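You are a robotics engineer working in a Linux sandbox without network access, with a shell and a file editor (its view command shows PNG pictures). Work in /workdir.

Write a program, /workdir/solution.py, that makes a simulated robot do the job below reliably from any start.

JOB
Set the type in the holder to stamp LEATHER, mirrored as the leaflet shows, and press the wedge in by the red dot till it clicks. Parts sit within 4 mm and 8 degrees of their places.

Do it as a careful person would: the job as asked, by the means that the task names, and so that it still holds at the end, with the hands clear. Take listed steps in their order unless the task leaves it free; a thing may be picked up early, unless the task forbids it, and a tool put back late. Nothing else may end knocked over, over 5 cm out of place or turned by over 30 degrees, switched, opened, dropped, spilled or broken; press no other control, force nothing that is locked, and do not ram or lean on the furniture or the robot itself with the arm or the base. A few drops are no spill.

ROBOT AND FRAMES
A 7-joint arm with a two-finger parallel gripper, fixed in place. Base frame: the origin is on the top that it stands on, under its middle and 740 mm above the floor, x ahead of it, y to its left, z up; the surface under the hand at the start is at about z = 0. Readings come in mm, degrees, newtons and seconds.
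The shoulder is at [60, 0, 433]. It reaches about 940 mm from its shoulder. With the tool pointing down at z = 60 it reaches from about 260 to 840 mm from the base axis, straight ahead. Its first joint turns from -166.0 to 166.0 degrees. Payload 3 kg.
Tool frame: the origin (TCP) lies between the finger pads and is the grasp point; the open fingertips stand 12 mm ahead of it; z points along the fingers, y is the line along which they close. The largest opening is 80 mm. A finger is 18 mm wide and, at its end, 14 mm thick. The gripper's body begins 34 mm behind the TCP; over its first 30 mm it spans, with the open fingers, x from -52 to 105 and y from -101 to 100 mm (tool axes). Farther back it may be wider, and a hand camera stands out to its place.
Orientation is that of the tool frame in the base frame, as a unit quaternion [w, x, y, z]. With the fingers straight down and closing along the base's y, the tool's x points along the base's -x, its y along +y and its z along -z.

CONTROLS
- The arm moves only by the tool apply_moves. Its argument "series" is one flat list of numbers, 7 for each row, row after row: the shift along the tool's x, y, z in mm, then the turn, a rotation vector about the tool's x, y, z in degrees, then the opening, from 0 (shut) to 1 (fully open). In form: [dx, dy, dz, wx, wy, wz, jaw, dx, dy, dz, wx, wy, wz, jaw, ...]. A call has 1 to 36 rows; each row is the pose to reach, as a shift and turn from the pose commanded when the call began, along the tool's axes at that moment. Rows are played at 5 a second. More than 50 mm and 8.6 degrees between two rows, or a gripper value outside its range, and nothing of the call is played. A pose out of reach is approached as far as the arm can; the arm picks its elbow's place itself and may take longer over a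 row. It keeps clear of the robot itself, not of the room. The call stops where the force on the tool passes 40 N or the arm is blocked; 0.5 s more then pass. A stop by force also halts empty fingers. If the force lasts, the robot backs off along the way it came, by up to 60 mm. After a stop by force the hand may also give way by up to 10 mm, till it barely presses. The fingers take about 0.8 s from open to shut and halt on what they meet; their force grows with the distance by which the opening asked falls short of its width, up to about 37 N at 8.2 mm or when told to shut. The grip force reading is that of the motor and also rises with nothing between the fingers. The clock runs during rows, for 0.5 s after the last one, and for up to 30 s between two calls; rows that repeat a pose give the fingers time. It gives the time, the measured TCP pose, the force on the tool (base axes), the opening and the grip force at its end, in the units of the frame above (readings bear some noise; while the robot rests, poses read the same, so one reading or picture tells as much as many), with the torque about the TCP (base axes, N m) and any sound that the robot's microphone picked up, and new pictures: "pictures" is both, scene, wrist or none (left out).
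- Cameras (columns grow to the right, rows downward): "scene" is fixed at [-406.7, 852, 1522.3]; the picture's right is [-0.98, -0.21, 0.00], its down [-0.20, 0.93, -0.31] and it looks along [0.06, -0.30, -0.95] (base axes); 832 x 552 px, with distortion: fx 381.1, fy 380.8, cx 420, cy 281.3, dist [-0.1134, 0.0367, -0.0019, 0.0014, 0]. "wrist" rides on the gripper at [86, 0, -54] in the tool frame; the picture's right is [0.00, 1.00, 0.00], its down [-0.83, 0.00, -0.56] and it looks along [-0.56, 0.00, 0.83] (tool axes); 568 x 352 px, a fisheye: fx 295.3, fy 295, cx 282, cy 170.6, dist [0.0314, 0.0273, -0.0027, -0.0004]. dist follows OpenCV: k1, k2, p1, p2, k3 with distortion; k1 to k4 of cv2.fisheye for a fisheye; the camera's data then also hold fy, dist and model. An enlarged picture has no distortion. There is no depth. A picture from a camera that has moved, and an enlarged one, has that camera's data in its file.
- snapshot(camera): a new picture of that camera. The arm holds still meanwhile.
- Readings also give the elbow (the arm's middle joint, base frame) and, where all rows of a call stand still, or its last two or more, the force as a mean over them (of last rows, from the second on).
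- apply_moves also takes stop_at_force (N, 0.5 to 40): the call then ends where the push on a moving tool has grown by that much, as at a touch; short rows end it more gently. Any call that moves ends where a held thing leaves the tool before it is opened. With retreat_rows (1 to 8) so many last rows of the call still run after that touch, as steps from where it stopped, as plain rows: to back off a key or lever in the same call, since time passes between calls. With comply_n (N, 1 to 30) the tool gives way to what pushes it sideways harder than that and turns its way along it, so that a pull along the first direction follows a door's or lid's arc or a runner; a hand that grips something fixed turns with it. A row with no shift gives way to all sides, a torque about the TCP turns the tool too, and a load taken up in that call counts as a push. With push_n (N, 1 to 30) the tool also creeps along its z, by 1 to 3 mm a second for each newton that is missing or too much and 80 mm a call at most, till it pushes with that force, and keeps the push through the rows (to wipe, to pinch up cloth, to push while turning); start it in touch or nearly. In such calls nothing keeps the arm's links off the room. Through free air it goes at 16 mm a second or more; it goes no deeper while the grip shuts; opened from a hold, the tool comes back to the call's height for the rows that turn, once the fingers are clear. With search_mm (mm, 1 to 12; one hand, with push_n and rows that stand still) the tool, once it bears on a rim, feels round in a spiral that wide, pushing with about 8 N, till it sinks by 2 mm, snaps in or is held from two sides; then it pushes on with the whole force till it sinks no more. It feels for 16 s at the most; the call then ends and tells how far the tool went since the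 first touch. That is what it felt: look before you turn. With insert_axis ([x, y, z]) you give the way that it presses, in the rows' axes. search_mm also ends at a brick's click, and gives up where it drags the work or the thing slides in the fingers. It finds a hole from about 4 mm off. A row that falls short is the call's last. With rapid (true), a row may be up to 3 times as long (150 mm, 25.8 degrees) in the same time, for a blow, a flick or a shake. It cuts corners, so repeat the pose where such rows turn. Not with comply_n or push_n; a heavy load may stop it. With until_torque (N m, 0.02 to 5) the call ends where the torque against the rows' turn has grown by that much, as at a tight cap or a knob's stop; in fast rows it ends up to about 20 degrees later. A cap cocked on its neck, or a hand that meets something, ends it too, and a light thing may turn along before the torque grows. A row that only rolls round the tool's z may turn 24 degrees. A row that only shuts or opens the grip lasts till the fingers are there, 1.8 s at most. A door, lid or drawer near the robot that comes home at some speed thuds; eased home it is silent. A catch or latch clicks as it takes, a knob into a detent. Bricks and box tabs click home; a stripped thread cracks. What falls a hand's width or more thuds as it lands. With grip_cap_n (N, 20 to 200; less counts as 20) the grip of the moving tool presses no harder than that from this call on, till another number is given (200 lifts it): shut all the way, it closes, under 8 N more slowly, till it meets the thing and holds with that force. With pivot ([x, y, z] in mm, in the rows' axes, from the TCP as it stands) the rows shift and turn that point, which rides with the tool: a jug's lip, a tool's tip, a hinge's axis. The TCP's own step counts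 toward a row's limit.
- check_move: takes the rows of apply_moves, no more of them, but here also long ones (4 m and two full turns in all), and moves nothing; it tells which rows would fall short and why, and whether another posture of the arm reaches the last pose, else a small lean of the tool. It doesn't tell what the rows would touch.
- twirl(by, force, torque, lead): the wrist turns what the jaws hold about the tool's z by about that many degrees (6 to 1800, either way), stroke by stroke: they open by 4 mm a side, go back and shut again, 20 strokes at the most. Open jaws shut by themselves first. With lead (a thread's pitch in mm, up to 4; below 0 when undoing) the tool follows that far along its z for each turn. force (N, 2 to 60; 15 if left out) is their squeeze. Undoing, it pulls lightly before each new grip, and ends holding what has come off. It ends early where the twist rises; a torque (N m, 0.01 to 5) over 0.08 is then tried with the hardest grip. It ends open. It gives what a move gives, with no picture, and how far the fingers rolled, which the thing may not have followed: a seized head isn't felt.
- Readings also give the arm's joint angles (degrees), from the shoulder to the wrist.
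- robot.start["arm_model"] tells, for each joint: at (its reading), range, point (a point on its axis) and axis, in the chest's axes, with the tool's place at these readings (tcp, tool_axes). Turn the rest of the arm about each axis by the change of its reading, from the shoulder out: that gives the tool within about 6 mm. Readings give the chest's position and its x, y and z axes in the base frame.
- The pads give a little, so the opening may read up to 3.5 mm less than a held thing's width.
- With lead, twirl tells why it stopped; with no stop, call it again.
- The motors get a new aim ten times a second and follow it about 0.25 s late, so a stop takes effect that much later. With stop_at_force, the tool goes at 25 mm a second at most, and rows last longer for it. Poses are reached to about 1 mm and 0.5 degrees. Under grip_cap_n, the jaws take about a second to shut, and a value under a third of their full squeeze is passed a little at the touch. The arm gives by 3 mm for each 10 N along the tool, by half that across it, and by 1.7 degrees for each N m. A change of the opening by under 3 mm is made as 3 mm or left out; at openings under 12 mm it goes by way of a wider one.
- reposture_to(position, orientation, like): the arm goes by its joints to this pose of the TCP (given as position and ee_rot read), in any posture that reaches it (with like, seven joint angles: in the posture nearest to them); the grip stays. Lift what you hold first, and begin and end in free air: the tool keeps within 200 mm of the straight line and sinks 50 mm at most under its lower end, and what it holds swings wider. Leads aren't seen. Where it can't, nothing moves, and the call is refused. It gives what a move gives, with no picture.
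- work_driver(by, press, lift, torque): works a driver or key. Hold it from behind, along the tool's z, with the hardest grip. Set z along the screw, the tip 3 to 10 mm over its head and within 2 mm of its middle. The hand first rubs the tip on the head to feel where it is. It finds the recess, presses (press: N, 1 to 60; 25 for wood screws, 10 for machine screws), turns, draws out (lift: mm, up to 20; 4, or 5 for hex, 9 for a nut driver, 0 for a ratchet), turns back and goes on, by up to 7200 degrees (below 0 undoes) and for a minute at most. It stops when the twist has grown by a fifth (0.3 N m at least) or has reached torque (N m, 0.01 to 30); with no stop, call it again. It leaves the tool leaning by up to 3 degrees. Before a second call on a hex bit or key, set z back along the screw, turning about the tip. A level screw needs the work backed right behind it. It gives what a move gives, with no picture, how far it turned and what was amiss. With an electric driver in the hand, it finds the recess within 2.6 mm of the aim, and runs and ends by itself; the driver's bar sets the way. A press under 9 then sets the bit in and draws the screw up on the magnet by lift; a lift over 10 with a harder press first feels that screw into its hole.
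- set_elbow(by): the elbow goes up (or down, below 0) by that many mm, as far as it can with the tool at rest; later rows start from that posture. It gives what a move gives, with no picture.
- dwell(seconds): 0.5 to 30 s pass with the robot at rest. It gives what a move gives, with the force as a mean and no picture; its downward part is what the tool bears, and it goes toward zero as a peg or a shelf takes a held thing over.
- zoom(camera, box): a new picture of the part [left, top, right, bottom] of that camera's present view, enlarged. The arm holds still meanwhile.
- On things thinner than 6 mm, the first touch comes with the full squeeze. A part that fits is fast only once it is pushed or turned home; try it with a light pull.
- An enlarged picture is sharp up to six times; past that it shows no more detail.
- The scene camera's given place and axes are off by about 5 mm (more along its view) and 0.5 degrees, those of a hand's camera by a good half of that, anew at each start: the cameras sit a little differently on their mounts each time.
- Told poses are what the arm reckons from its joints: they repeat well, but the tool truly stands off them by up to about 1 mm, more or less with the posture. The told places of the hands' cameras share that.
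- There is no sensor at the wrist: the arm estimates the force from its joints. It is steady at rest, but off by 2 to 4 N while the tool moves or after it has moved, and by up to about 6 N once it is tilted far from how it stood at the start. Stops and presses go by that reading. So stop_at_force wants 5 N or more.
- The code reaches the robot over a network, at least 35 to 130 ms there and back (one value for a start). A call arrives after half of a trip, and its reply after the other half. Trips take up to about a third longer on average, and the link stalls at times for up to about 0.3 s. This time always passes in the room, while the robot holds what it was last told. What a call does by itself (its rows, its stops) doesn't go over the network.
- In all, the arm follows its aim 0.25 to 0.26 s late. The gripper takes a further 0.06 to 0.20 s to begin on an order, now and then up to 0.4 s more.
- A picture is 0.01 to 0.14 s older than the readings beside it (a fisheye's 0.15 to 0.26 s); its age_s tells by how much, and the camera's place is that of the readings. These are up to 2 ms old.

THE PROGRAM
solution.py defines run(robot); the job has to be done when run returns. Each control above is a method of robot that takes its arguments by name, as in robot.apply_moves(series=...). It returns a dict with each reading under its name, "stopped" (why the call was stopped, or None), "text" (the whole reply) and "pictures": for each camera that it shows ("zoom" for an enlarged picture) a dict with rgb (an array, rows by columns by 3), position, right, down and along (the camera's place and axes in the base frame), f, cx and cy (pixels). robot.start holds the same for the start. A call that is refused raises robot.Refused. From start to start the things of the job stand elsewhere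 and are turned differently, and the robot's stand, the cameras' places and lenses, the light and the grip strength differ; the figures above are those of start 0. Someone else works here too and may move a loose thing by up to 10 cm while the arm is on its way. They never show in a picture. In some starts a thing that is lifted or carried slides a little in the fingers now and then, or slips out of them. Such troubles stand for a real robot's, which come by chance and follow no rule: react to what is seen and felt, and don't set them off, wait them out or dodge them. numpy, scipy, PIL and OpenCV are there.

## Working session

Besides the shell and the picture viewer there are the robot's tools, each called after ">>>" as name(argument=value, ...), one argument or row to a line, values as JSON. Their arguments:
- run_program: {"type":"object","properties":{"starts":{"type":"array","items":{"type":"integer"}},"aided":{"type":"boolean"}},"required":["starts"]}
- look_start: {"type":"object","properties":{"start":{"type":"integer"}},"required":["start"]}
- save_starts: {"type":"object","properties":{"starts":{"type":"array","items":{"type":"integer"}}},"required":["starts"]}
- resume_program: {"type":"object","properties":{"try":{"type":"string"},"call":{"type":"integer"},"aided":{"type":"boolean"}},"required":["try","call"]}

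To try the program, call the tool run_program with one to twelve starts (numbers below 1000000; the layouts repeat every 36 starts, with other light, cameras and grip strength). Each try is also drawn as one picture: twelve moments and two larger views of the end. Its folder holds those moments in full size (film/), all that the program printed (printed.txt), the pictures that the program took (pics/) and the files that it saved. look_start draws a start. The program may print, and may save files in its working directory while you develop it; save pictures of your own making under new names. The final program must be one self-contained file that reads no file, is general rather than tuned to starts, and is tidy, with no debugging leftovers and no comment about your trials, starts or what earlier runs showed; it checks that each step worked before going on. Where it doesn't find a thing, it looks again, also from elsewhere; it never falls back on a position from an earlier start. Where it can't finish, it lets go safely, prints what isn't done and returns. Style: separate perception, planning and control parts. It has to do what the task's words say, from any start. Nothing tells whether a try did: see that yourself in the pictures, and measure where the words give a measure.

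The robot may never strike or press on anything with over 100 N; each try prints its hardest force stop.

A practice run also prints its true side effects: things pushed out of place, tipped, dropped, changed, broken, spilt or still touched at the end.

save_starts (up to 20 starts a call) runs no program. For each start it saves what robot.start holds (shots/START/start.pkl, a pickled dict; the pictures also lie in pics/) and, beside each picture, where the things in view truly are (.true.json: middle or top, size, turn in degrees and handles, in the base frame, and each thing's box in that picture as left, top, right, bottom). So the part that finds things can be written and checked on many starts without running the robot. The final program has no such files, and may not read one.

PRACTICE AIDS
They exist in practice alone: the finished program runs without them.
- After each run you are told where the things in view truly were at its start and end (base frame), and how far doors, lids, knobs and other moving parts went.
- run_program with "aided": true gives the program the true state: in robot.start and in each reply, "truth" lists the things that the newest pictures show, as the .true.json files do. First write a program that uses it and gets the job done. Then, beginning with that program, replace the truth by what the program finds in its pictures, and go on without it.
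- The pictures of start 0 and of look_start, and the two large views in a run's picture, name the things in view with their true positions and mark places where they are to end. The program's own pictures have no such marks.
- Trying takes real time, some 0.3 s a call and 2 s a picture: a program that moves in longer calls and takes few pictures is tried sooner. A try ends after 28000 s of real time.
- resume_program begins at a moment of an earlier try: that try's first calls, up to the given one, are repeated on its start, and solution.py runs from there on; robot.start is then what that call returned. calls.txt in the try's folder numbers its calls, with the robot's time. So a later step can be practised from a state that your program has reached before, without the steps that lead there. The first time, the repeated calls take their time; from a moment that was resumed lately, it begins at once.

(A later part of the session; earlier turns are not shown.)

```bash
cd /workdir && cat src/20_kin.py src/21_plan.py
```

```text
# ======================================================================================
# Planning
# ======================================================================================

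class Chain:
    """The arm's kinematics, for many postures at once."""

    LIMIT_MARGIN = 5.0

    def __init__(self, start):
        model = start["arm_model"]
        chest = np.array(start["chest position"], float)
        self.reference = np.array(model["at"], float)
        self.low, self.high = np.array(model["range"], float).T + [[self.LIMIT_MARGIN], [-self.LIMIT_MARGIN]]
        self.points = np.array(model["point"], float) + chest
        self.axes = np.array(model["axis"], float)
        self.axes /= np.linalg.norm(self.axes, axis=1, keepdims=True)
        self.cross = np.array([np.cross(np.eye(3), axis) for axis in self.axes])
        self.tool = pose(Rotation.from_matrix(np.array(model["tool_axes"]).T).as_matrix(), model["tcp"] + chest)
        self.shoulder = self.points[0]
        self.ball_links, self.ball_centres, self.ball_radii = map(np.array, zip(*self._balls()))

    def _balls(self):
        """Balls that cover the moving links: (link, centre in the reference posture, radius)."""
        wrist, along, across = self.points[4], self.axes[4], self.axes[5]
        up = -self.tool[:3, 2]
        over_tool = self.tool[:3, 3] + up * np.dot(wrist - self.tool[:3, 3], up)
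        yield from ((2, self.points[2] - self.axes[2] * back, 66) for back in (40, 120))
        yield from ((3, self.points[3] + self.axes[3] * side, 66) for side in (-50, 50))
        yield from ((4, wrist - along * back, 62) for back in (230, 300))
        yield from ((4, wrist - along * back + across * 70, 42) for back in (70, 120, 170))
        yield from ((4, wrist + across * side, 56) for side in (0, 35, 70))
        yield from ((5, over_tool + up * rise, 52) for rise in (-25, 35))
        yield 5, (wrist + over_tool) / 2, 56
        yield 6, carry(self.tool, (0, 0, -130)), 46

    def links(self, joints):
        """How each link has moved from the reference posture: rotations and shifts."""
        angles = np.radians(joints - self.reference)[:, :, None, None]
        steps = np.eye(3) + np.sin(angles) * self.cross + (1 - np.cos(angles)) * (self.cross @ self.cross)
        offsets = self.points - np.einsum("njab,jb->nja", steps, self.points)
        for j in range(1, 7):
            offsets[:, j] = offsets[:, j - 1] + np.einsum("nab,nb->na", steps[:, j - 1], offsets[:, j])
            steps[:, j] = steps[:, j - 1] @ steps[:, j]
        return steps, offsets

    def _tools(self, rotations, offsets):
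        last = np.tile(np.eye(4), (len(rotations), 1, 1))
        last[:, :3, :3], last[:, :3, 3] = rotations[:, 6], offsets[:, 6]
        return last @ self.tool

    def tools(self, joints):
        return self._tools(*self.links(np.atleast_2d(joints)))

    def balls(self, joints):
        rotations, offsets = self.links(joints)
        return (np.einsum("nkab,kb->nka", rotations[:, self.ball_links], self.ball_centres)
                + offsets[:, self.ball_links])

    def solve(self, targets, seeds, rounds=40):
        """Postures near the seeds that reach the target poses, and which of them truly do."""
        joints = np.clip(np.array(seeds, float), self.low, self.high)
        lever = 300.0
        reached = np.zeros(len(joints), bool)
        for _ in range(rounds):
            live = np.flatnonzero(~reached)
            rotations, offsets = self.links(joints[live])
            tools = self._tools(rotations, offsets)
            twist = Rotation.from_matrix(targets[live, :3, :3] @ tools[:, :3, :3].transpose(0, 2, 1)).as_rotvec()
            error = np.c_[(targets[live, :3, 3] - tools[:, :3, 3]) / lever, twist]
            size = np.linalg.norm(error, axis=1)
            reached[live] = size < 0.002
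            if reached.all():
                break
            axes = np.einsum("njab,jb->nja", rotations, self.axes)
            points = np.einsum("njab,jb->nja", rotations, self.points) + offsets
            jacobian = np.concatenate([np.cross(axes, tools[:, None, :3, 3] - points) / lever, axes], axis=2)
            damping = np.eye(6) * (1e-4 + 0.05 * size ** 2)[:, None, None]
            for _ in range(2):
                normal = jacobian.transpose(0, 2, 1) @ jacobian + damping
                step = (jacobian @ np.linalg.solve(normal, error[:, :, None]))[:, :, 0]
                jacobian[((joints[live] <= self.low) & (step < 0)) | ((joints[live] >= self.high) & (step > 0))] = 0
            step *= np.minimum(1, 0.35 / (np.abs(step).max(axis=1, keepdims=True) + 1e-9))
            joints[live] = np.clip(joints[live] + np.degrees(step), self.low, self.high)
        return joints, reached

    def seeds(self, targets, forearm_roll):
        """Elbow-up postures that roughly face the targets, with the forearm rolled as given."""
        away = targets[:, :3, 3] - 150 * targets[:, :3, 2] - self.shoulder
        reach = np.hypot(away[:, 0], away[:, 1])
        joints = np.zeros((len(targets), 7))
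        joints[:, 0] = heading(away.T)
        joints[:, 1] = np.interp(reach, (200, 450, 780), (10, 35, 75))
        joints[:, 3] = np.interp(reach, (200, 450, 780), (165, 135, 55))
        joints[:, 4] = forearm_roll
        joints[:, 5] = 30
        relative = self.tools(joints)[:, :3, :3].transpose(0, 2, 1) @ targets[:, :3, :3]
        spin = np.degrees(np.arctan2(relative[:, 1, 0] - relative[:, 0, 1], relative[:, 0, 0] + relative[:, 1, 1]))
        middle = (self.low[6] + self.high[6]) / 2
        joints[:, 6] = middle + wrap(spin - middle)
        return joints


class Boxes:
    """A set of boxes, each given by a frame, two corners in it, and a distance to keep from it."""

    FAR = 25.0

    def __init__(self, boxes):
        frames, low, high, self.margins = (np.array(column, float) for column in zip(*boxes))
        self.axes = frames[:, :3, :3]
        self.centres = frames[:, :3, 3] + np.einsum("mab,mb->ma", self.axes, (low + high) / 2)
        self.halves = np.abs(high - low) / 2

    def distances(self, points):
        local = np.einsum("mba,...mb->...ma", self.axes, points[..., None, :] - self.centres)
        return np.linalg.norm(np.maximum(np.abs(local) - self.halves, 0), axis=-1) - self.margins

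    def clearance(self, others, frames):
        """The room that is left to other boxes when they are put at each of the frames."""
        centres = np.einsum("nab,hb->nha", frames[:, :3, :3], others.centres) + frames[:, None, :3, 3]
        near = self.distances(centres) - np.linalg.norm(others.halves, axis=1)[:, None] < self.FAR
        frame, other, own = np.nonzero(near)
        first = (frames[frame, :3, :3] @ others.axes[other]).transpose(0, 2, 1)
        second = self.axes[own].transpose(0, 2, 1)
        lines = np.concatenate([first, second, np.cross(first[:, :, None], second[:, None]).reshape(-1, 9, 3)], 1)
        lines /= np.linalg.norm(lines, axis=2, keepdims=True) + 1e-6
        gaps = (np.abs(lines @ (centres[frame, other] - self.centres[own])[:, :, None])
                - np.abs(lines @ first.transpose(0, 2, 1)) @ others.halves[other][:, :, None]
                - np.abs(lines @ second.transpose(0, 2, 1)) @ self.halves[own][:, :, None])
        room = np.full(len(frames), self.FAR)
        np.minimum.at(room, frame, gaps.max(axis=1)[:, 0] - self.margins[own])
        return room


def hand_shape(opening, load=None):
    """The hand, with the part that it holds, in the tool frame."""
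    tool, inner = np.eye(4), opening / 2
    boxes = [(tool, (-32, -101, -100), (32, 101, -34), 0), (tool, (-36, -98, -145), (52, 98, -100), 0),
             (tool, (-52, -25, -90), (-32, 25, -44), 0), (HAND_CAMERA, (-10, -15, -26), (10, 15, 0), 0),
             (tool, (30, -8, -122), (100, 8, -70), 0)]
    for side in (-1, 1):
        boxes += [(tool, (-FINGER_HALF, side * inner, -10),
                   (FINGER_HALF, side * (inner + FINGER_THICKNESS), FINGER_TIP), 0),
                  (tool, (-11, side * inner, -34), (11, side * (inner + 26), -10), 0)]
    if load is not None:
        boxes.append((load.pose, *load.bounds, 0))
    return Boxes(boxes)


def tall_things(bench):
    """The boxes of the robot's own stand and, once it is found, of the leaflet."""
    boxes = [(np.eye(4), (60, 0, 100), (60, 0, 480), 94.0), (np.eye(4), (-195, -129, 70), (149, 214, 100), 2.0)]
    if bench.leaflet is not None:
        boxes += [(bench.leaflet @ BOARD, (-BOARD_HALF, 0, -100), (BOARD_HALF, BOARD_LENGTH, 0), 10.0),
                  (bench.leaflet, (-BOARD_HALF, 150, 0), (BOARD_HALF, LEAFLET_DEPTH, 265), 10.0)]
    return boxes


def surroundings(bench, without=(), floor=0.0):
    """All that the hand has to keep clear of. Until the leaflet is found, that is all below its top."""
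    floor = floor if bench.leaflet is not None else 285
    boxes = [(np.eye(4), (-2000, -2000, -500), (2000, 2000, floor), 2.0), *tall_things(bench)]
    if bench.leaflet is None:
        return Boxes(boxes)
    boxes += [(bench.holder, (*np.negative(PLATE_HALF), 0), (*PLATE_HALF, PLATE_TOP), 2.0),
              (bench.holder, (*np.negative(RAIL_HALF), 0), (*RAIL_HALF, RAIL_TOP), 0.5)]
    boxes += [(part.pose, *part.bounds, 1.5) for part in bench.loose + bench.line if part not in without]
    if bench.table_points:
        boxes += walls(bench)
    return Boxes(boxes)


def in_sight(view, point, bench, tool, opening):
    """Whether the hand camera has a free and steep enough sight of a place."""
    way = point - view.eye
    distance = np.linalg.norm(way)
    if not view.covers(view.project(point), 18 * view.focal[0] / distance) or -way[2] < 0.53 * distance:
        return False
    ray = view.eye + np.arange(40, distance, 4)[:, None] * way / distance
    return (Boxes(tall_things(bench)).distances(ray).min() > -7
            and hand_shape(opening).distances(carry(inverse(tool), ray)).min() > 1500 / distance)


def walls(bench):
    """Walls that shut in the space which the pictures have shown to be free."""
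    local = inverse(bench.holder)
    known = np.r_[carry(local, bench.table_points)[:, :2] + np.array([[[-140]], [[140]]]),
                  carry(local, [(60, 0, 0)] * len(bench.table_points))[:, :2] + np.array([[[-330]], [[330]]])]
    low, high = known.min((0, 1)), known.max((0, 1))
    back = carry(local @ bench.leaflet, [(x, LEAFLET_DEPTH + 30, 0) for x in (-BOARD_HALF, BOARD_HALF)])[:, 1]
    low[1], high[1] = (low[1], back.max()) if back[0] > 0 else (back.min(), high[1])
    far = 2000
    return [(bench.holder, corner, opposite, 0.0) for corner, opposite in (
        ((-far, -far, 0), (low[0], far, far)), ((high[0], -far, 0), (far, far, far)),
        ((-far, -far, 0), (far, low[1], far)), ((-far, high[1], 0), (far, far, far)))]


def shortest_way(stops, is_free, most_legs=600):
    """A short row of stops from the first to the second with all its legs free, or None.

    Legs are tested only when a row needs them; stops with blocked legs are used less and less.
    """
    lengths = 40 + np.linalg.norm(stops[:, None] - stops, axis=2)
    verdicts = {}
    while len(verdicts) < most_legs:
        totals, nexts = dijkstra(lengths, indices=1, return_predecessors=True)
        if totals[0] == np.inf:
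            break
        row = [0]
        while row[-1] != 1:
            row.append(nexts[row[-1]])
        for leg in zip(row, row[1:]):
            if leg not in verdicts:
                verdicts[leg] = is_free(*stops[list(leg)])
            if not verdicts[leg]:
                lengths[leg] = lengths[leg[::-1]] = np.inf
                lengths[list(leg)] += 15
                lengths[:, list(leg)] += 15
                break
        else:
            return stops[row]
    return None


@dataclass(eq=False)
class Visit:
    """A tool pose, the pose from which a straight way leads to it, and the arm's posture there."""
    pose: np.ndarray
    entry: np.ndarray
    joints: np.ndarray
    cost: float


@dataclass(eq=False)
class Grasp:
    """How the hand holds a part (the tool in the part's frame), and which of its axes is to end upward.

    Where the hand has to come askew, approach is the tool's pose before the pads turn the part square.
    """
    hold: np.ndarray
    width: float
    cost: float
    next_up: np.ndarray
    approach: np.ndarray = None

    def __post_init__(self):
        self.approach = self.hold if self.approach is None else self.approach


@dataclass(eq=False)
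class Transfer:
    """One carry of a part: into the line, or to another place or side on the table."""
    grasp: Grasp
    opening: float
    pick: Visit
    put: Visit
    into_line: bool
    cost: float


class Planner:
    """Chooses grasps, places, viewpoints and ways that the arm can reach without touching anything."""

    LINE_GRIP = 22.5
    TILTS = (0, 10, -10, 20, -20, 30, -28, -35, 42, 49, 55)
    TILT_RANGE = (-35, 55)
    PLAYS = ((10, 0.0), (6, 0.7))  # how much wider than the part the fingers open, and the cost of that
    EXTRA_CARRY = 3.0
    WAY_ROOM = 12.0

    def __init__(self, chain, bench):
        self.chain, self.bench = chain, bench
        self.failed, self.pardons, self.chance = [], 4, np.random.default_rng(0)

    def pardon(self):
        """Let the poses that have failed be used again, a few times at most; tell whether that changes anything."""
        if not self.failed or not self.pardons:
            return False
        self.failed, self.pardons = [], self.pardons - 1
        return True

    def _arm_room(self, joints, around):
        room = around.distances(self.chain.balls(joints)) - self.chain.ball_radii[:, None]
        room[:, self.chain.ball_links < 3, 1] = Boxes.FAR
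        return np.minimum(room.min((1, 2)), Boxes.FAR)

    def visits(self, poses, entries, opening, without=()):
        """For each pose the easiest visit by the straight way from its entry, or None."""
        poses, entries = np.array(poses).reshape(-1, 4, 4), np.array(entries).reshape(-1, 4, 4)
        around, visits = surroundings(self.bench, without), [None] * len(poses)
        openings, room = np.broadcast_to(opening, len(poses)), np.full(len(poses), Boxes.FAR)
        for width in np.unique(openings):
            for share in (0.0, 0.15, 0.35, 0.6, 1.0):
                live = np.flatnonzero((openings == width) & (room > 0))
                between = poses[live] + share * (entries[live] - poses[live])
                room[live] = np.minimum(room[live], around.clearance(hand_shape(width), between) - 5 * share)
        for failed in self.failed:
            room[(np.abs(poses - failed)[:, :3] < (0.03, 0.03, 0.03, 6.0)).all((1, 2))] = 0
        for forearm_roll in (0, 70, -70, 130, -130):
            live = np.array([index for index in np.flatnonzero(room > 0) if visits[index] is None], int)
            if not len(live):
                break
            inner, reached = self.chain.solve(poses[live], self.chain.seeds(poses[live], forearm_roll))
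            live, inner = live[reached], inner[reached]
< truncated lines 306-324 >
...st pose with the camera aimed at the target; earlier choices are preferred."""
        choices = list(itertools.product(enumerate(yaws), enumerate(tilts), enumerate(distances)))
        poses = [tool_pose(target, yaw, tilt) @ shift(*-carry(HAND_CAMERA, (0, 0, distance)))
                 for (_, yaw), (_, tilt), (_, distance) in choices]
        ranked = [(visit.cost + sum(rank for rank, _ in choice) + np.abs(visit.joints - joints).max() / 200, visit)
                  for choice, visit in zip(choices, self.visits(poses, poses, opening)) if visit]
        return min(ranked, key=lambda pair: pair[0], default=(0, None))[1]

    def route(self, joints, visit, opening, load=None):
        """Postures that lead by free ways from these joints to the visit's, or None."""
        hand, around = hand_shape(opening, load), surroundings(self.bench, floor=FACE_HEIGHT)
        ends = np.array([joints, visit.joints])

        def survey(postures):
            tools = self.chain.tools(postures)
            return tools[:, :3, 3], np.c_[around.clearance(hand, tools), self._arm_room(postures, around)]

        end_places, end_rooms = survey(ends)

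        def roomy(postures):
            """Which postures keep well clear; near the two ends they may be as tight as those are."""
            places, rooms = survey(postures)
            allowed = end_rooms + np.linalg.norm(places[:, None] - end_places, axis=2)[..., None] / 10 - 1
            return (rooms >= np.minimum(self.WAY_ROOM, allowed.min(1))).all(1)

        def is_free(first, second):
            way = np.linspace(first, second, int(np.abs(second - first).max() / 1.5) + 3)
            return roomy(way[::7]).all() and roomy(way).all()

        for count in (0, 100, 400):
            stopovers = self._stopovers(ends, count) if count else ends[:0]
            stops = shortest_way(np.r_[ends, stopovers[roomy(stopovers)]] if count else ends, is_free)
            if stops is not None:
                return [stop for leg in zip(stops, stops[1:]) for stop in self._split(*leg)][:-1]
        return None

    def _stopovers(self, ends, count):
        """Postures scattered over the two ends of a way and over the stretch between them."""
        seeds = ends[0] + np.clip(self.chance.uniform(-1, 2, (count, 1)), 0, 1) * (ends[1] - ends[0])
        rises = 20 + 330 * self.chance.random((count, 1)) ** 2
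        targets = self.chain.tools(seeds)
        targets[:, :3, 3] += rises * (UP + self.chance.normal(0, 0.45, (count, 3)) * (1, 1, 0))
        postures, reached = self.chain.solve(targets, seeds, rounds=15)
        return postures[reached]

    def _split(self, first, second):
        """The way by the joints, cut where the tool would stray far from the straight line or sink."""
        places = self.chain.tools(np.linspace(first, second, 9))[:, :3, 3]
        stray = np.linalg.norm(places - np.linspace(places[0], places[-1], 9), axis=1).max()
        if stray < 120 and places[:, 2].min() > places[[0, -1], 2].min() - 35:
            return [second]
        return self._split(first, (first + second) / 2) + self._split((first + second) / 2, second)

    def line_grasps(self, part):
        """Grasps from above by the faces that lie against the rails, with the pads clear of the neighbour."""
        holds = [tool_pose((part.width / 2 - FINGER_HALF - 0.5, 0, self.LINE_GRIP), yaw) for yaw in (0, 180)]
        if part.name in ("H", WEDGE):
            holds += [turn("z", 180) @ hold for hold in holds]
        return [Grasp(hold, DEPTH, 0.0, UP) for hold in holds]

    def table_grasps(self, part, next_ups):
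        """Grasps with which the part can be set on the table with one of these axes of its own upward."""
        up, centre = part.up, np.array([0, 0, part.size[2] / 2])
        grasps = []
        for next_up, across, tilt in itertools.product(next_ups, AXES, self.TILTS):
            if across @ up or across @ next_up:
                continue
            hold = pose(np.c_[np.cross(up, across), across, -up], centre) @ turn("y", tilt)
            next_tilt = np.degrees(np.arctan2(hold[:3, 0] @ next_up, -hold[:3, 2] @ next_up))
            lean = abs(next_tilt - np.clip(next_tilt, *self.TILT_RANGE))
            for axis, angle in ((up, tilt), (next_up, next_tilt)):
                height = (hold[:3, 3] - centre) @ axis + np.abs(axis) @ part.size / 2
                hold[:3, 3] += axis * max(0, np.interp(angle, (-35, 0, 45, 55), (18.5, 16, 18.5, 20)) - height)
            if lean <= 8:
                grasps.append(Grasp(hold, np.abs(across) @ part.size, abs(tilt) / 25 + lean / 5, next_up))
        return grasps

    def _least_backs(self, part, aims, widths):
        """How far the tool has to stay back from each aim for its fingers to have room, open and shut."""
        around, openings = surroundings(self.bench, [part]), self.opening_for(part, aims, self.PLAYS[-1][0])
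        backs = np.full(len(aims), 24.0)
        for step in (10, 5, 2.5, 1.25, 0.6):
            tools, free = aims.copy(), np.ones(len(aims), bool)
            tools[:, :3, 3] -= (backs - step)[:, None] * aims[:, :3, 2]
            for gaps in (widths, openings):
                for gap in np.unique(gaps):
                    live = free & (gaps == gap)
                    free[live] = around.clearance(hand_shape(gap), tools[live]) > 0.2
            backs[free] -= step
        return backs

    def tight_grasps(self, part):
        """Grasps for a part in a tight or odd place, the best first: shallow, off its middle or askew."""
        choices = []
        for across in AXES[AXES @ part.up == 0]:
            line = part.pose[:3, :3] @ across
            lean = round(np.degrees(np.arcsin(line[2])))
            for twist, roll, tilt, slide in itertools.product(
                    (0, 12, -12, 25, -25, 40, -40), {lean, 0, 11, -11}, (0, 20, -20), (0, 4, -4, 8, -8)):
                aim, square = (shift(*part.centre) @ turn("z", heading(line) - 90 + yaw) @ turn("x", angle)
                               @ turn("y", 180 + tilt) @ shift(slide) for yaw, angle in ((twist, roll), (0, lean)))
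                cost = abs(twist) / 8 + abs(roll - lean) / 8 + abs(tilt) / 20 + abs(slide) / 5
                choices.append((aim, inverse(part.pose) @ square, np.abs(across) @ part.size, cost))
        aims, holds, widths, costs = map(np.array, zip(*choices))
        body = np.stack(np.meshgrid(*np.linspace(*part.bounds, 12).T), axis=-1).reshape(-1, 3)
        grasps = []
        for aim, hold, width, cost, back in zip(aims, holds, widths, costs, self._least_backs(part, aims, widths)):
            x, _, z = carry(inverse(hold), body).T
            bite = np.mean((np.abs(x) < FINGER_HALF) & (z + back < FINGER_TIP - 0.5))
            if bite > 0.06:
                grasps.append(Grasp(hold @ shift(z=-back), width, cost + 8 * max(0, 0.5 - bite), part.up,
                                    inverse(part.pose) @ aim @ shift(z=-back)))
        return sorted(grasps, key=lambda grasp: grasp.cost)

    def line_visits(self, grasp, index):
        """The visits that put a part so held at its place; the hand rolls a little only where it must."""
        hold = turn("z", 180) @ grasp.hold if grasp.hold[0, 3] > 0 else grasp.hold
        rolls = range(-12, 13, 2)
        poses = [self.bench.holder @ shift(place_in_line(index), 0, CHANNEL_FLOOR + 4) @ turn("x", roll)
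                 @ shift(z=abs(roll) * 0.4 - 4) @ hold for roll in rolls]
        visits = self.visits(poses, [each @ shift(z=-38) for each in poses], grasp.width + 8, self.bench.line)
        return [replace(visit, cost=visit.cost + abs(roll) / 2) for roll, visit in zip(rolls, visits) if visit]

    def press_visit(self):
        """The visit that sets the shut fingertips on the wedge, clear of the last letter."""
        holds = [tool_pose((-4.0, 0, BODY_HEIGHT + FINGER_TIP), yaw) for yaw in (0, 180)]
        visits = [visit for hold in holds for visit in self.line_visits(Grasp(hold, 0.0, 0.0, UP), len(LINE) - 1)]
        return min(visits, key=lambda visit: visit.cost, default=None)

    def free_spots(self, near, without=(), count=7):
        """Roomy places on the known part of the table, each with a cost."""
        bench = self.bench
        spots = grid(bench.holder, 600, 400, 15).reshape(-1, 3)
        edges = ConvexHull(np.array(bench.table_points)[:, :2]).equations
        spots = spots[(spots[:, :2] @ edges[:, :2].T + edges[:, 2] < -5).all(1)]
        room = surroundings(bench, without).distances(spots + (0, 0, 12))[:, 1:].min(1)
        reach = np.linalg.norm(spots[:, :2] - self.chain.shoulder[:2], axis=1)
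        detour = np.linalg.norm(spots - near, axis=1) + np.linalg.norm(spots - bench.holder[:3, 3], axis=1)
        cost = np.maximum(0, 90 - room) / 15 + np.maximum(0, np.abs(reach - 470) - 100) / 30 + detour / 300
        cost[room < 35] = np.inf
        chosen = []
        while len(chosen) < count and cost.min() < np.inf:
            chosen.append((cost.min(), spots[cost.argmin()]))
            cost[np.linalg.norm(spots - chosen[-1][1], axis=1) < 70] = np.inf
        return [(each - chosen[0][0], spot) for each, spot in chosen]

    def rests(self, part, up):
        """Ways for the part to rest at free spots with this axis upward, each with a cost."""
        return [(cost, part.resting(up, *spot[:2], yaw))
                for cost, spot in self.free_spots(part.centre, [part]) for yaw in range(0, 360, 20)]

    def table_visits(self, part, grasp, places):
        """The visits that set a part so held down as the places show it; it leans where the hand cannot."""
        poses = []
        for _, place in places:
            tool = place.pose @ grasp.hold
            tilt = np.degrees(np.arctan2(tool[2, 0], -tool[2, 2]))
            tool = tool @ turn("y", np.clip(tilt, *self.TILT_RANGE) - tilt)
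            poses.append(shift(z=-part.moved(tool @ inverse(grasp.hold)).bottom) @ tool)
        visits = self.visits(poses, [self.entry_over(tool) for tool in poses], grasp.width + 10, [part])
        return [replace(visit, cost=visit.cost + cost) for (cost, _), visit in zip(places, visits) if visit]

    @staticmethod
    def opening_for(part, tools, play):
        """How wide the fingers open to pass the part with this much play."""
        return np.ceil(np.ptp(tools[:, :3, 1] @ part.corners.T, axis=1) / 2 - 0.01) * 2 + play

    def picks(self, placings, grasps, part):
        """For each placing of the part, the (grasp, opening, visit) that can be reached, the easiest first."""
        picks, around = [[] for _ in placings], surroundings(self.bench, [part])
        choices = []
        for grasp in grasps:
            poses = np.array([placing.pose for placing in placings]) @ grasp.approach
            for number in np.flatnonzero(around.clearance(hand_shape(grasp.width), poses) > 0):
                choices += [(number, grasp, self.opening_for(placings[0], poses[:1], play)[0], penalty, poses[number])
                            for play, penalty in self.PLAYS]
        poses = [each[-1] for each in choices]
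        visits = self.visits(poses, [self.entry_over(tool) for tool in poses], [each[2] for each in choices], [part])
        for (number, grasp, opening, penalty, _), visit in zip(choices, visits):
            if visit:
                picks[number].append((grasp, opening, replace(visit, cost=visit.cost + grasp.cost + penalty)))
        return [sorted(each, key=lambda pick: pick[2].cost) for each in picks]

    @staticmethod
    def _cheapest(picks, puts, into_line):
        transfers = (Transfer(grasp, opening, pick, put, into_line,
                              pick.cost + put.cost + np.abs(put.joints - pick.joints).max() / 100)
                     for grasp, opening, pick in picks for put in puts.get(grasp, []))
        return min(transfers, key=lambda transfer: transfer.cost, default=None)

    def _onward(self, part, goal):
        """The grasps that bring the part a step nearer to its goal, each with the visits that end the step."""
        if part.upright and isinstance(goal, int):
            return {grasp: self.line_visits(grasp, goal) for grasp in self.line_grasps(part)}
        if part.upright:
            places = [(np.hypot(x, y) / 10 + abs(yaw) / 10, part.moved(goal.pose @ flat_pose(x, y, yaw)))
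                      for x, y, yaw in itertools.product((0, -15, 15), (0, -15, 15), (0, -12, 12))]
            return {grasp: self.table_visits(part, grasp, places) for grasp in self.table_grasps(part, [UP])}
        next_ups = [UP] if part.up[2] >= 0 else AXES[AXES[:, 2] == 0]
        places = {tuple(up): self.rests(part, up) for up in next_ups}
        return {grasp: self.table_visits(part, grasp, places[tuple(grasp.next_up)])
                for grasp in self.table_grasps(part, next_ups)}

    def aside(self, part, places=None):
        """The cheapest carry of the part to a free spot, or to one of these places, with the same side upward."""
        places = self.rests(part, part.up) if places is None else places
        grasps = self.tight_grasps(part) if places else []
        for first in range(0, len(grasps), 80):
            picks = self.picks([part], grasps[first:first + 80], part)[0][:10]
            puts = {grasp: self.table_visits(part, grasp, places) for grasp in {pick[0] for pick in picks}}
            transfer = self._cheapest(picks, puts, False)
            if transfer:
                return transfer
        return None

    def transfer(self, part, goal):
        """The next carry of a part towards its goal: a place in the line, or a part to stand in for."""
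        if part.doubtful:
            return self.aside(part)
        puts = {grasp: visits for grasp, visits in self._onward(part, goal).items() if visits}
        direct = self._cheapest(self.picks([part], puts, part)[0], puts, part.upright and isinstance(goal, int))
        least = min((grasp.cost + visit.cost for grasp in puts for visit in puts[grasp]), default=0)
        if direct and direct.cost < least + self.EXTRA_CARRY:
            return direct
        places = self.rests(part, part.up)
        onward = [self._cheapest(picks, puts, False) for picks in self.picks([each for _, each in places], puts, part)]
        detour = self.aside(part, [(cost + self.EXTRA_CARRY + step.cost, place)
                                   for (cost, place), step in zip(places, onward) if step])
        return min(filter(None, (direct, detour)), key=lambda transfer: transfer.cost, default=None)

    def blockers(self, part, goal):
        """The part's near neighbours, the nearest first, if it could be carried without them."""
        near = [other for other in self.bench.loose if 0 < apart(other, part) < 80]
        alone = copy.copy(self)
        alone.bench = replace(self.bench, loose=[other for other in self.bench.loose if other not in near])
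        return sorted(near, key=lambda other: apart(other, part)) if near and alone.transfer(part, goal) else []
```

```bash
cd /workdir && cat src/30_control.py
```

```text
# ======================================================================================
# Control
# ======================================================================================

class Arm:
    """Moves, grip and pictures. A move that does not end as asked raises a Setback."""

    ROW_TURN = 7.0
    MOST_ROWS = 36

    def __init__(self, robot):
        self.robot, self.reading = robot, robot.start
        self.commanded, self.opening = self.pose, FULL_OPENING
        self.held_width, self.clicked, self.at_rest = None, False, True
        self.mount, self.white = np.eye(4), 0.0
        self.first_views = {camera: View(picture) for camera, picture in robot.start["pictures"].items()}
        self.camera_in_tool = inverse(self.pose) @ self.first_views["wrist"].told

    @property
    def pose(self):
        return pose(Rotation.from_quat(np.roll(self.reading["ee_rot"], -1)).as_matrix(), self.reading["position"])

    @property
    def joints(self):
        return np.array(self.reading["joint angles"], float)

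    @property
    def width(self):
        return self.reading["gripper_width"]

    def _call(self, control, **arguments):
        try:
            self.reading = getattr(self.robot, control)(**arguments)
        except self.robot.Refused as refusal:
            raise Refusal(f"the robot refused a move: {refusal}") from refusal
        self.at_rest = control == "dwell"
        heard = [line for line in self.reading["text"].splitlines() if line.startswith("heard")]
        self.clicked |= any("snap" in line or "click" in line for line in heard)
        if self.held_width and (self.width < self.held_width - 8 or "left the tool" in self.reading["text"]):
            self.held_width, self.commanded = None, self.pose
            raise Slipped("the part slipped out of the fingers")
        return self.reading["stopped"]

    def _rows(self, target, step):
        way = to_vector(inverse(self.commanded) @ target)
        count = max(1, np.linalg.norm(way[:3]) / step, np.linalg.norm(way[3:]) / self.ROW_TURN)
        count = min(int(np.ceil(count)), self.MOST_ROWS)
        return [float(value) for row in range(1, count + 1)
                for value in (*way * row / count, self.opening / FULL_OPENING)]

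    def move(self, target, step=25.0, touch=None):
        """Go straight to the pose. With touch (N), stop at a contact and tell whether there was one."""
        start = self.commanded
        stopped = self._call("apply_moves", series=self._rows(target, step), **({"stop_at_force": touch} if touch else {}))
        if not stopped and ("out of reach" not in self.reading["text"] or max(gap_between(self.pose, target)) < 2):
            self.commanded = target
            return False
        self.commanded = self.pose
        if "on the row's line" in self.reading["text"]:
            way = to_vector(inverse(start) @ target)
            gone = to_vector(inverse(start) @ self.pose)[:3] @ way[:3] / max(way[:3] @ way[:3], 1e-6)
            self.commanded = start @ from_vector(way * np.clip(gone, 0, 1))
        if touch and stopped and "force" in stopped:
            return True
        raise Bumped(stopped) if stopped else OutOfReach("a pose was out of reach")

    def swing(self, target, joints):
        """Go by the joints to the pose, in the posture nearest to the given one."""
        orientation = np.roll(Rotation.from_matrix(target[:3, :3]).as_quat(), 1)
        stopped = self._call("reposture_to", position=target[:3, 3].tolist(), orientation=orientation.tolist(),
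                             like=joints.tolist())
        self.commanded = self.pose if stopped else target
        if stopped:
            raise Bumped(stopped)

    def set_opening(self, opening):
        if abs(opening - self.opening) > 0.5:
            self.opening, self.held_width = opening, None
            self._call("apply_moves", series=[0.0] * 6 + [opening / FULL_OPENING] + [0.0] * 6 + [opening / FULL_OPENING])

    def grip(self):
        """Shut the fingers; tell whether something is between them."""
        self.set_opening(0.0)
        self.held_width = self.width if self.width > 8 else None
        return self.held_width is not None

    def settle(self):
        """Wait till the arm is at rest, so that the delayed pictures belong to the pose that is read."""
        if not self.at_rest:
            self._call("dwell", seconds=0.5)

    def _view(self, picture, camera):
        return View(picture, self.mount, self.white) if camera == "wrist" else View(picture)

    def look(self, camera="wrist"):
        self.settle()
        return self._view(self.robot.snapshot(camera=camera)["pictures"][camera], camera)

    def zoom(self, points, camera="wrist"):
        """An enlarged picture of these points, or None if the camera does not face them."""
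        self.settle()
        aim = copy.copy(self.first_views[camera])
        if camera == "wrist":
            aim.camera = self.pose @ self.camera_in_tool @ self.mount
        box = aim.box_around(points)
        return box and self._view(self.robot.zoom(camera=camera, box=box)["pictures"]["zoom"], camera)
```

```bash
cd /workdir && cat src/40_job.py
```

```text
# ======================================================================================
# The job
# ======================================================================================

class Scout:
    """Takes the hand camera where it has to look, and keeps what is known of the bench up to date."""

    STATIONS = ((-290, -30), (0, -30), (290, -30))
    FAR_STATIONS = ((-220, 130), (220, 130), (0, 90), (-220, -190), (220, -190), (0, -170), (-430, 0), (430, 0))

    def __init__(self, arm, planner):
        self.arm, self.planner, self.bench = arm, planner, planner.bench
        self.puzzles, self.searches = [], 0

    def _swing(self, joints, target=None):
        """Go by the joints to a posture. A way that the robot refuses is gone in halves, a short one straight."""
        arm = self.arm
        target = self.planner.chain.tools(joints)[0] if target is None else target
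        try:
            arm.swing(target, joints)
        except Refusal:
            distance, angle = gap_between(arm.pose, target)
            if distance < 50 and angle < 15:
                arm.move(target)
            else:
                self._swing((arm.joints + joints) / 2)
                self._swing(joints, target)

    def travel(self, visit, load=None):
        """Go by free ways to the entry of a visit."""
        stops = self.planner.route(self.arm.joints, visit, self.arm.width, load)
        try:
            if stops is None:
                raise Setback("there is no free way")
            for joints in stops:
                self._swing(joints)
            self._swing(visit.joints, visit.entry)
        except Slipped:
            raise
        except Setback:
            self.planner.failed.append(visit.pose)
            raise

    def face(self, target, yaws, tilts, distances):
        """Aim the hand camera at the target from the best pose that works; tell whether one did."""
        for _ in range(3):
            visit = self.planner.viewpoint(target, self.arm.joints, yaws, tilts, distances, self.arm.width)
            if visit is None:
                break
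            try:
                self.travel(visit)
                return True
            except Bumped:
                raise
            except Setback:
                continue
        return False

    def _spot_holder(self, view, camera):
        for candidate in holder_candidates(view):
            close = self.arm.zoom(grid(candidate @ shift(z=PLATE_TOP), 120, 60, 60).reshape(-1, 3), camera)
            holder = close and holder_from_screws(close, find_screws(close, candidate, 18))
            if holder is not None:
                self.bench.holder = holder
                return True
        return False

    def find_holder(self):
        """Look from where the hand stands; then from higher up and nearer to the base, all round."""
        arm, shoulder = self.arm, self.planner.chain.shoulder
        found = any(self._spot_holder(arm.first_views[camera], camera) for camera in ("wrist", "scene"))
        away, facing = arm.pose[:2, 3] - shoulder[:2], heading(-arm.pose[:3, 0])
        for reach, height in ((400, 335), (330, 400)):
            place = (*shoulder[:2] + away * min(1, reach / np.linalg.norm(away)), height)
            arm.move(pose(arm.commanded[:3, :3], place), step=40)
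            for yaw in facing + np.array([90, 180, -90, 0]):
                if found:
                    return
                visit, = self.planner.visits(tool_pose(place, yaw), tool_pose(place, yaw), FULL_OPENING)
                if visit:
                    with contextlib.suppress(Setback):
                        self.travel(visit)
                found = any(self._spot_holder(arm.look(camera), camera) for camera in ("wrist", "scene"))
        if not found:
            raise GiveUp("the holder was not found")

    def find_leaflet(self):
        """Look over the holder at either side of it; the first time, the holder's place is checked on the way."""
        bench, checked = self.bench, self.bench.leaflet is not None
        for along, side in itertools.product((0, -150, 150), (0, 180)):
            frame = bench.holder @ turn("z", side)
            yaws = heading(frame[:3, 0]) + np.array([90, 55, 125, 10, 170])
            if not self.face(carry(frame, (along, 90, 0)), yaws, (0, 12, 25), (480, 420)):
                continue
            view = self.arm.look()
            checked = checked or self._spot_holder(view, "wrist")
            leaflet = find_leaflet(view, bench.holder, side)
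            if checked and leaflet is not None:
                bench.leaflet = leaflet
                self.arm.white = table_white(view, bench.holder)
                return
        raise GiveUp("the leaflet and the holder were not found together")

    def calibrate(self):
        """Learn how the hand camera sits, and the holder's exact pose, from its screws and its red dot."""
        bench, sightings, red = self.bench, [], np.zeros(2)
        first = heading(bench.holder[:2, 3] - self.planner.chain.shoulder[:2])
        for distance, yaw in itertools.product((200, 260), first + np.array([-90, 0, 90, 180])):
            if distance > 200 and len(sightings) >= 4:
                break
            if self.face(carry(bench.holder, (0, 0, PLATE_TOP)), (yaw, yaw + 25, yaw - 25), (0, 15, -15, 30), (distance,)):
                view = self.arm.zoom(carry(bench.holder, SCREWS * (1.2, 1.5, 1)))
                screws = find_screws(view, bench.holder, 12)
                if holder_from_screws(view, screws) is not None:
                    sightings.append((view, screws))
                red += [dot_area(view, bench.holder @ turn("z", side)) for side in (0, 180)]
        if len(sightings) < 2 or abs(red[0] - red[1]) < 50:
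            raise GiveUp("the holder's screws and its red dot could not be seen well enough")
        self.arm.mount, holder = calibrate(sightings, bench.holder)
        bench.holder = holder @ turn("z", 180 * red.argmax())

    def close_view(self, part):
        return self.arm.zoom(part.centre + box_corners((-18, -18, -12), (18, 18, 12)))

    def scan(self):
        """Forget the loose parts that are gone from what the hand camera now sees, and read the new ones."""
        arm, bench, view = self.arm, self.bench, self.arm.look()

        def seen(part):
            return in_sight(view, part.centre, bench, arm.pose, arm.width)

        bench.loose = earlier = [part for part in bench.loose
                                 if not seen(part) or (shows(view, part) and (part.measured or part.name == WEDGE))]
        for _ in range(30):
            rough = next(filter(seen, unexplained(view, bench)), None)
            if rough is None:
                break
            shifted = next((part for part in bench.loose if part in earlier and apart(part, rough) < 20), None)
            if shifted:
                bench.swap(shifted, None)
                continue
            close = rough.name != WEDGE and self.close_view(rough)
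            part = bench.swap(None, close and identify([close], rough, bench) or rough)
            if part.measured:
                bench.table_points.append(part.centre)

    def look_over(self, place, side=0):
        """Scan the table round a place from high up."""
        facing = heading(place - self.planner.chain.shoulder) + side
        if self.face((*place[:2], 0), facing + np.array([0, 40, -40, 90, -90, 180]), (15, 30, 0), (380, 300)):
            self.scan()

    def survey(self):
        """Find the loose parts on both sides of the holder and before it."""
        bench = self.bench
        stations = carry(bench.holder, [(x, y, 0) for x, y in self.STATIONS])
        bench.table_points = [*stations, *carry(bench.holder, SCREWS),
                              *carry(bench.leaflet, [(-BOARD_HALF, 0, 0), (BOARD_HALF, 0, 0)])]
        for station in stations:
            self.look_over(station)

    def search(self, name):
        """Look at one more part of the table for a missing part; in the second round, from another side."""
        stations = self.STATIONS + self.FAR_STATIONS
        side, number = divmod(self.searches, len(stations))
        if side > 1:
            raise GiveUp(f"the {name} was not found")
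        self.searches += 1
        self.look_over(carry(self.bench.holder, (*stations[number], 0)), 90 + 180 * side)

    def puzzling(self, part):
        """Whether looking at this part from all sides has left a doubt too often."""
        return not part.measured and sum(apart(part, puzzle) < 15 for puzzle in self.puzzles) >= 3

    def examine(self, rough):
        """Look at a roughly known part from one side after another, till it is clear what it is and how it lies."""
        bench, views, part = self.bench, [], None
        first = heading(rough.centre - self.planner.chain.shoulder) + 50 * len(self.puzzles)
        for yaw in first + np.array([0, 100, -110, 180, 50, -55]):
            if not self.face(rough.centre, (yaw, yaw + 25, yaw - 25), (0, -15, 15, 30), (160, 220)):
                continue
            if not views:
                self.scan()
                nearest = min(bench.loose, key=lambda other: apart(other, rough), default=None)
                if nearest is None or apart(nearest, rough) > 25:
                    return
                rough = bench.swap(nearest, unmeasured(nearest.name, nearest.centre))
            views += filter(None, [self.close_view(rough)])
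            part = identify(views, rough, bench) if len(views) > 1 else None
            if part and not part.doubtful:
                bench.table_points.append(bench.swap(rough, part).centre)
                return
        self.puzzles.append(rough)
        if part:
            bench.swap(rough, part)

    def check(self, part):
        """The part as it is now seen from close by; if it is not as it was known, it has to be examined anew."""
        bench = self.bench
        self.scan()
        known = min(bench.loose, key=lambda other: apart(other, part), default=None)
        if known is None or apart(known, part) > 12:
            raise Setback(f"the {part.name} is no longer where it was")
        view, others = self.close_view(part), [other for other in bench.loose + bench.line if other is not known]
        seen = view and part.upright and part.name != WEDGE and as_read(view, part, bench)
        if not seen and known is part and (part.doubtful or view and as_block(view, part, bench, others)):
            seen = part
        if not seen or not same_way(seen, part):
            bench.swap(known, unmeasured(part.name, known.centre))
            raise Setback(f"the {part.name} does not lie as it did")
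        return bench.swap(known, seen)

    def read_line(self):
        """Which places of the line are seen to hold the right part, the right way round."""
        bench, right = self.bench, set()
        middle, along = carry(bench.holder, (0, 0, RAIL_TOP)), heading(bench.holder[:3, 0])
        for yaws in ((90, -90, 45), (180, 0, 135), (-90, -45, -135)):
            if not self.face(middle, along + np.array(yaws), (25, 15, 0), (230, 300)):
                continue
            view = self.arm.zoom(carry(bench.holder, SCREWS * (1.1, 1.5, 1)))
            holder = holder_by_screws(view, bench.holder)
            for index in set(range(len(LINE))) - right:
                expected = set_part(holder, index)
                part = as_read(view, expected, bench)
                if part and apart(part, expected) < 3.5 and gap_between(part.pose, expected.pose)[1] < 7:
                    right.add(index)
            if right >= set(range(len(bench.line))):
                break
        return right

    def review_holder(self, strict=False):
        """Learn afresh what stands in the line and what else lies on the holder.

        Unless strict, a letter that was set and cannot be read counts as hidden if a later one still stands.
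        """
        bench, right = self.bench, self.read_line()
        hidden = range(0 if strict else max(right & set(range(len(bench.line))), default=0))
        count = next(index for index in itertools.count() if index not in right and index not in hidden)
        bench.line = [set_part(bench.holder, index) for index in range(count)]
        bench.loose = [part for part in bench.loose if all(apart(part, other) > 9 for other in bench.line)]
        self.scan()


class Handler:
    """Picks parts up, sets them down or into the line, and presses the wedge home."""

    def __init__(self, scout):
        self.scout, self.arm, self.planner, self.bench = scout, scout.arm, scout.planner, scout.bench
        self.taken = None

    def carry(self, part, transfer):
        part = self._pick(part, transfer)
        self._deliver(part, transfer.grasp, transfer.put, transfer.into_line)

    def unload(self):
        """Set down at a free spot what a failed transfer has left in the hand."""
        part, grasp = self.taken
        puts = self.planner.table_visits(part, grasp, self.planner.rests(part, part.up))
        if not puts:
            raise GiveUp(f"there is no place for the {part.name}")
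        self._deliver(part, grasp, min(puts, key=lambda put: put.cost), False)

    def _deliver(self, part, grasp, put, into_line):
        load = part.moved(inverse(grasp.hold))
        self.scout.travel(put, load)
        (self._insert if into_line else self._set_down)(load, put)

    def _pick(self, part, transfer):
        arm, planner, grasp = self.arm, self.planner, transfer.grasp
        arm.set_opening(transfer.opening)
        self.scout.travel(transfer.pick)
        try:
            part = self.scout.check(part)
        except Setback:
            planner.failed.append(transfer.pick.pose)
            raise
        tool = part.pose @ grasp.approach
        pick, = planner.visits(tool, planner.entry_over(tool), transfer.opening, [part])
        if pick is None:
            raise Setback(f"the way to the {part.name} is no longer free")
        arm.move(pick.entry)
        arm.move(pick.pose, step=5, touch=10)
        gripped = gap_between(arm.pose, pick.pose)[0] < 2.5 and arm.grip()
        if not gripped or (transfer.into_line and not -4 < arm.width - grasp.width < 2.5):
            self.bench.swap(part, unmeasured(part.name, part.centre))
            planner.failed.append(pick.pose)
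            arm.set_opening(transfer.opening)
            arm.move(pick.entry)
            raise Setback(f"the {part.name} was not gripped as planned")
        self.bench.swap(part, None)
        self.taken = part, grasp
        arm.move(pick.entry, step=15)
        return part

    def _let_go(self, entry):
        self.arm.set_opening(self.arm.width + 10)
        self.arm.move(entry, step=12)

    def _set_down(self, load, put):
        arm = self.arm
        if not arm.move(shift(z=8) @ put.pose, step=5, touch=8):
            arm.move(shift(z=-5) @ put.pose, step=1.5, touch=5)
        part = load.moved(put.pose @ load.pose)
        self.bench.swap(None, part if part.upright and part.name in GLYPHS else unmeasured(part.name, part.centre))
        self._let_go(put.entry)

    def _sight_insertion(self, load):
        """The holder and the held part as one picture shows them, so that the camera's errors cancel out."""
        arm, bench = self.arm, self.bench
        expected = load.moved(arm.pose @ load.pose)
        along = carry(inverse(bench.holder) @ arm.pose, (10, 0, 0))[0]
        stretch = bench.holder @ shift(np.clip(along, -52, 52), 0, RAIL_TOP)
        view = arm.zoom(np.r_[expected.corners, carry(stretch, box_corners((-16, -25, 0), (16, 25, 0)))])
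        held = as_read(view, expected, bench) or as_block(view, expected, bench)
        if held is None:
            raise Setback(f"the {load.name} has shifted in the fingers")
        offset = channel_offset(view, stretch)
        if offset is None:
            offset = (held.centre - expected.centre) @ bench.holder[:3, 1]
        return bench.holder @ shift(y=offset), held

    def _insert(self, load, put):
        """Lower the part into the channel short of its place, slide it up to the line, and check it."""
        arm, bench, index = self.arm, self.bench, len(self.bench.line)
        holder, held = self._sight_insertion(load)
        planned = carry(inverse(holder) @ put.pose @ inverse(arm.pose) @ held.pose, (0, 0, 4))

        def tool_at(along, across, rise):
            change = (place_in_line(index) + along - planned[0], across - planned[1], rise)
            return shift(*holder[:3, :3] @ change) @ put.pose

        short = -1.0 if load.name == WEDGE else -5.0
        arm.move(tool_at(short, 0, 0) @ shift(z=-36))
        for across in (0, 0.8, -0.8, 1.6, -1.6, 2.4, -2.4):
            if arm.move(tool_at(short, across, 13), step=5, touch=10):
                raise Setback(f"the {load.name} met something over the channel")
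            arm.move(tool_at(short, across, -3), step=1.5, touch=8)
            rise = arm.pose[2, 3] - put.pose[2, 3]
            if rise < 4.5:
                break
            arm.move(tool_at(short, across, 13))
        else:
            raise Setback(f"the {load.name} did not go into the channel")
        if load.name != WEDGE:
            arm.move(tool_at(short, across, rise + 1))
            arm.move(tool_at(3.5, across, rise + 1), step=1, touch=6)
        self._let_go(arm.commanded @ shift(z=-38))
        expected = set_part(holder, index)
        view = self.scout.close_view(expected)
        part = view and as_read(view, expected, bench)
        if part and apart(part, expected) < 3:
            bench.line.append(set_part(bench.holder, index))
        else:
            self.scout.review_holder()

    def press_wedge(self):
        """Press the wedge down with the shut fingertips till it clicks."""
        arm, visit = self.arm, self.planner.press_visit()
        if visit is None:
            raise GiveUp("the wedge cannot be reached for pressing")
        arm.set_opening(0.0)
        self.scout.travel(visit)
        for force in (24, 36):
            if not arm.clicked:
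                arm.move(shift(z=8) @ visit.pose, step=5, touch=10)
                arm.move(shift(z=-14) @ visit.pose, step=0.8, touch=force)
        arm.move(visit.entry)
        if not arm.clicked:
            self.bench.swap(None, unmeasured(WEDGE, self.bench.line.pop().centre))
            raise Setback("the wedge did not click")

    def rise(self):
        """Draw back a hand that is low, so that it is clear of what lies about."""
        if self.arm.pose[2, 3] < 75:
            with contextlib.suppress(Bumped, OutOfReach, Refusal):
                self.arm.move(self.arm.commanded @ shift(z=-45))


class Job:
    """Decides what is to be done next, and recovers from setbacks."""

    MOST_STEPS = 90
    MOST_BUMPS = 4

    def __init__(self, robot):
        self.arm, self.bench = Arm(robot), Bench()
        self.planner = Planner(Chain(robot.start), self.bench)
        self.scout = Scout(self.arm, self.planner)
        self.handler = Handler(self.scout)
        self.homes, self.bumps, self.mishap = {}, 0, None
        self.holder_known, self.letters_read = True, False

    def run(self):
        self.scout.find_holder()
        self.scout.find_leaflet()
        self.scout.calibrate()
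        self.scout.survey()
        for _ in range(self.MOST_STEPS):
            try:
                self.handler.rise()
                if not self._step():
                    return
            except Setback as setback:
                print(f"Trying again: {setback}.")
                if isinstance(setback, (Slipped, Bumped)):
                    self._note_mishap(setback)
        raise GiveUp("there were too many setbacks")

    def _step(self):
        """Do the next thing; tell whether there was one."""
        bench, index, clicked = self.bench, len(self.bench.line), self.arm.clicked
        wanted = LINE[index] if index < len(LINE) else None
        strays = [part for part in bench.loose if bench.ground(part.centre) and not self.scout.puzzling(part)]
        if self.arm.held_width:
            self.handler.unload()
        elif self.mishap:
            self._recover()
        elif not self.holder_known and not clicked:
            self.scout.review_holder()
            self.holder_known, self.letters_read = True, False
        elif strays and not clicked and [(part.name, part.measured) for part in strays] != [(wanted, True)]:
            self._clear_away(sorted(strays, key=lambda part: (part.measured, -part.centre[2])))
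        elif wanted in (WEDGE, None) and not self.letters_read and not clicked:
            self.scout.review_holder(strict=True)
            self.letters_read = len(bench.line) >= LINE.index(WEDGE)
        elif wanted and not clicked:
            self._fetch(wanted, index)
        elif not clicked:
            self.handler.press_wedge()
        else:
            home = next(filter(self._vacant, self.homes.values()), None)
            if home is None:
                return self._final_check()
            self._fetch(home.name, home)
        return True

    def _final_check(self):
        if len(self.scout.read_line()) < len(LINE):
            raise GiveUp("the wedge has clicked, but the line does not read right")
        return False

    def _vacant(self, home):
        """Whether a spare letter that may have been disturbed is no longer about where it stood."""
        return not any(part.name == home.name and part.upright and apart(part, home) < 35
                       and gap_between(part.pose, home.pose)[1] < 22 for part in self.bench.loose)

    def _note_homes(self, parts):
        for part in parts:
            if part.upright and part.name not in (*LINE, UNREAD):
                self.homes.setdefault(part.name, part)

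    def _fetch(self, name, goal):
        """Bring a part of this name a step nearer to the goal, or learn more of where it is."""
        alike = [part for part in self.bench.loose[::-1] if (part.name == WEDGE) == (name == WEDGE)]
        named = [part for part in alike if part.measured and part.name == name]
        vague = [part for part in alike if not part.measured and not self.scout.puzzling(part)]
        unread = [part for part in alike if part.measured and part.name == UNREAD]
        if vague and not named:
            return self.scout.examine(min(vague, key=lambda part: np.linalg.norm(part.centre - self.arm.pose[:3, 3])))
        if not named + unread:
            return self.scout.search(name)
        self.scout.searches = 0
        choices = sorted(named or unread, key=lambda part: (not self.bench.ground(part.centre), not part.upright))
        for part in choices:
            transfer = self.planner.transfer(part, goal)
            if transfer:
                return self._carry(part, transfer)
        return self.planner.pardon() or self._clear_away(self.planner.blockers(choices[0], goal), name)

    def _clear_away(self, parts, name="channel"):
        """Take the first of these parts that can be reached to a free spot."""
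        for part in parts:
            if not part.measured and not self.scout.puzzling(part):
                return self.scout.examine(part)
            transfer = part.measured and (not part.upright and self.planner.transfer(part, 0) or self.planner.aside(part))
            if transfer:
                self._note_homes([part])
                return self._carry(part, transfer)
        if not self.planner.pardon():
            raise GiveUp(f"the {name} cannot be reached")

    def _carry(self, part, transfer):
        if self.bench.ground(part.centre) and self.bench.line:
            self.holder_known = False
        self.handler.carry(part, transfer)

    def _note_mishap(self, setback):
        place, bumped = self.arm.pose[:3, 3], isinstance(setback, Bumped)
        self._note_homes(part for part in self.bench.loose if np.linalg.norm((part.centre - place)[:2]) < 200)
        self.holder_known &= np.linalg.norm((place - self.bench.holder[:3, 3])[:2]) > 220
        self.mishap, self.bumps = (place, bumped), self.bumps + bumped
        if self.bumps > self.MOST_BUMPS:
            raise GiveUp("the arm keeps meeting things that it does not see")

    def _recover(self):
        """After a fall or a bump, look at all that it may have changed."""
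        place, bumped = self.mishap
        if bumped:
            self.scout.find_leaflet()
        self.scout.look_over(place)
        self.mishap = None

    def withdraw(self):
        """Set down what is still held, and leave the hand clear of the work."""
        with contextlib.suppress(Setback):
            if self.arm.held_width:
                while not self.arm.move(shift(z=-60) @ self.arm.commanded, step=4, touch=6):
                    pass
                self.arm.set_opening(self.arm.width + 10)
        with contextlib.suppress(Setback):
            self.handler.rise()

    def left_undone(self):
        tasks = [f"set the {name}" for name in LINE[len(self.bench.line):]]
        tasks += ["press the wedge home"] * (not self.arm.clicked)
        return tasks + [f"put the spare {home.name} back" for home in filter(self._vacant, self.homes.values())]


def run(robot):
    job = Job(robot)
    try:
        job.run()
        print("Done: the line is set for LEATHER, mirrored, and the wedge has clicked.")
    except (GiveUp, Setback) as reason:
        print(f"Not finished: {reason}. Left to do: {', '.join(job.left_undone()) or 'check the line'}.")
    job.withdraw()
```

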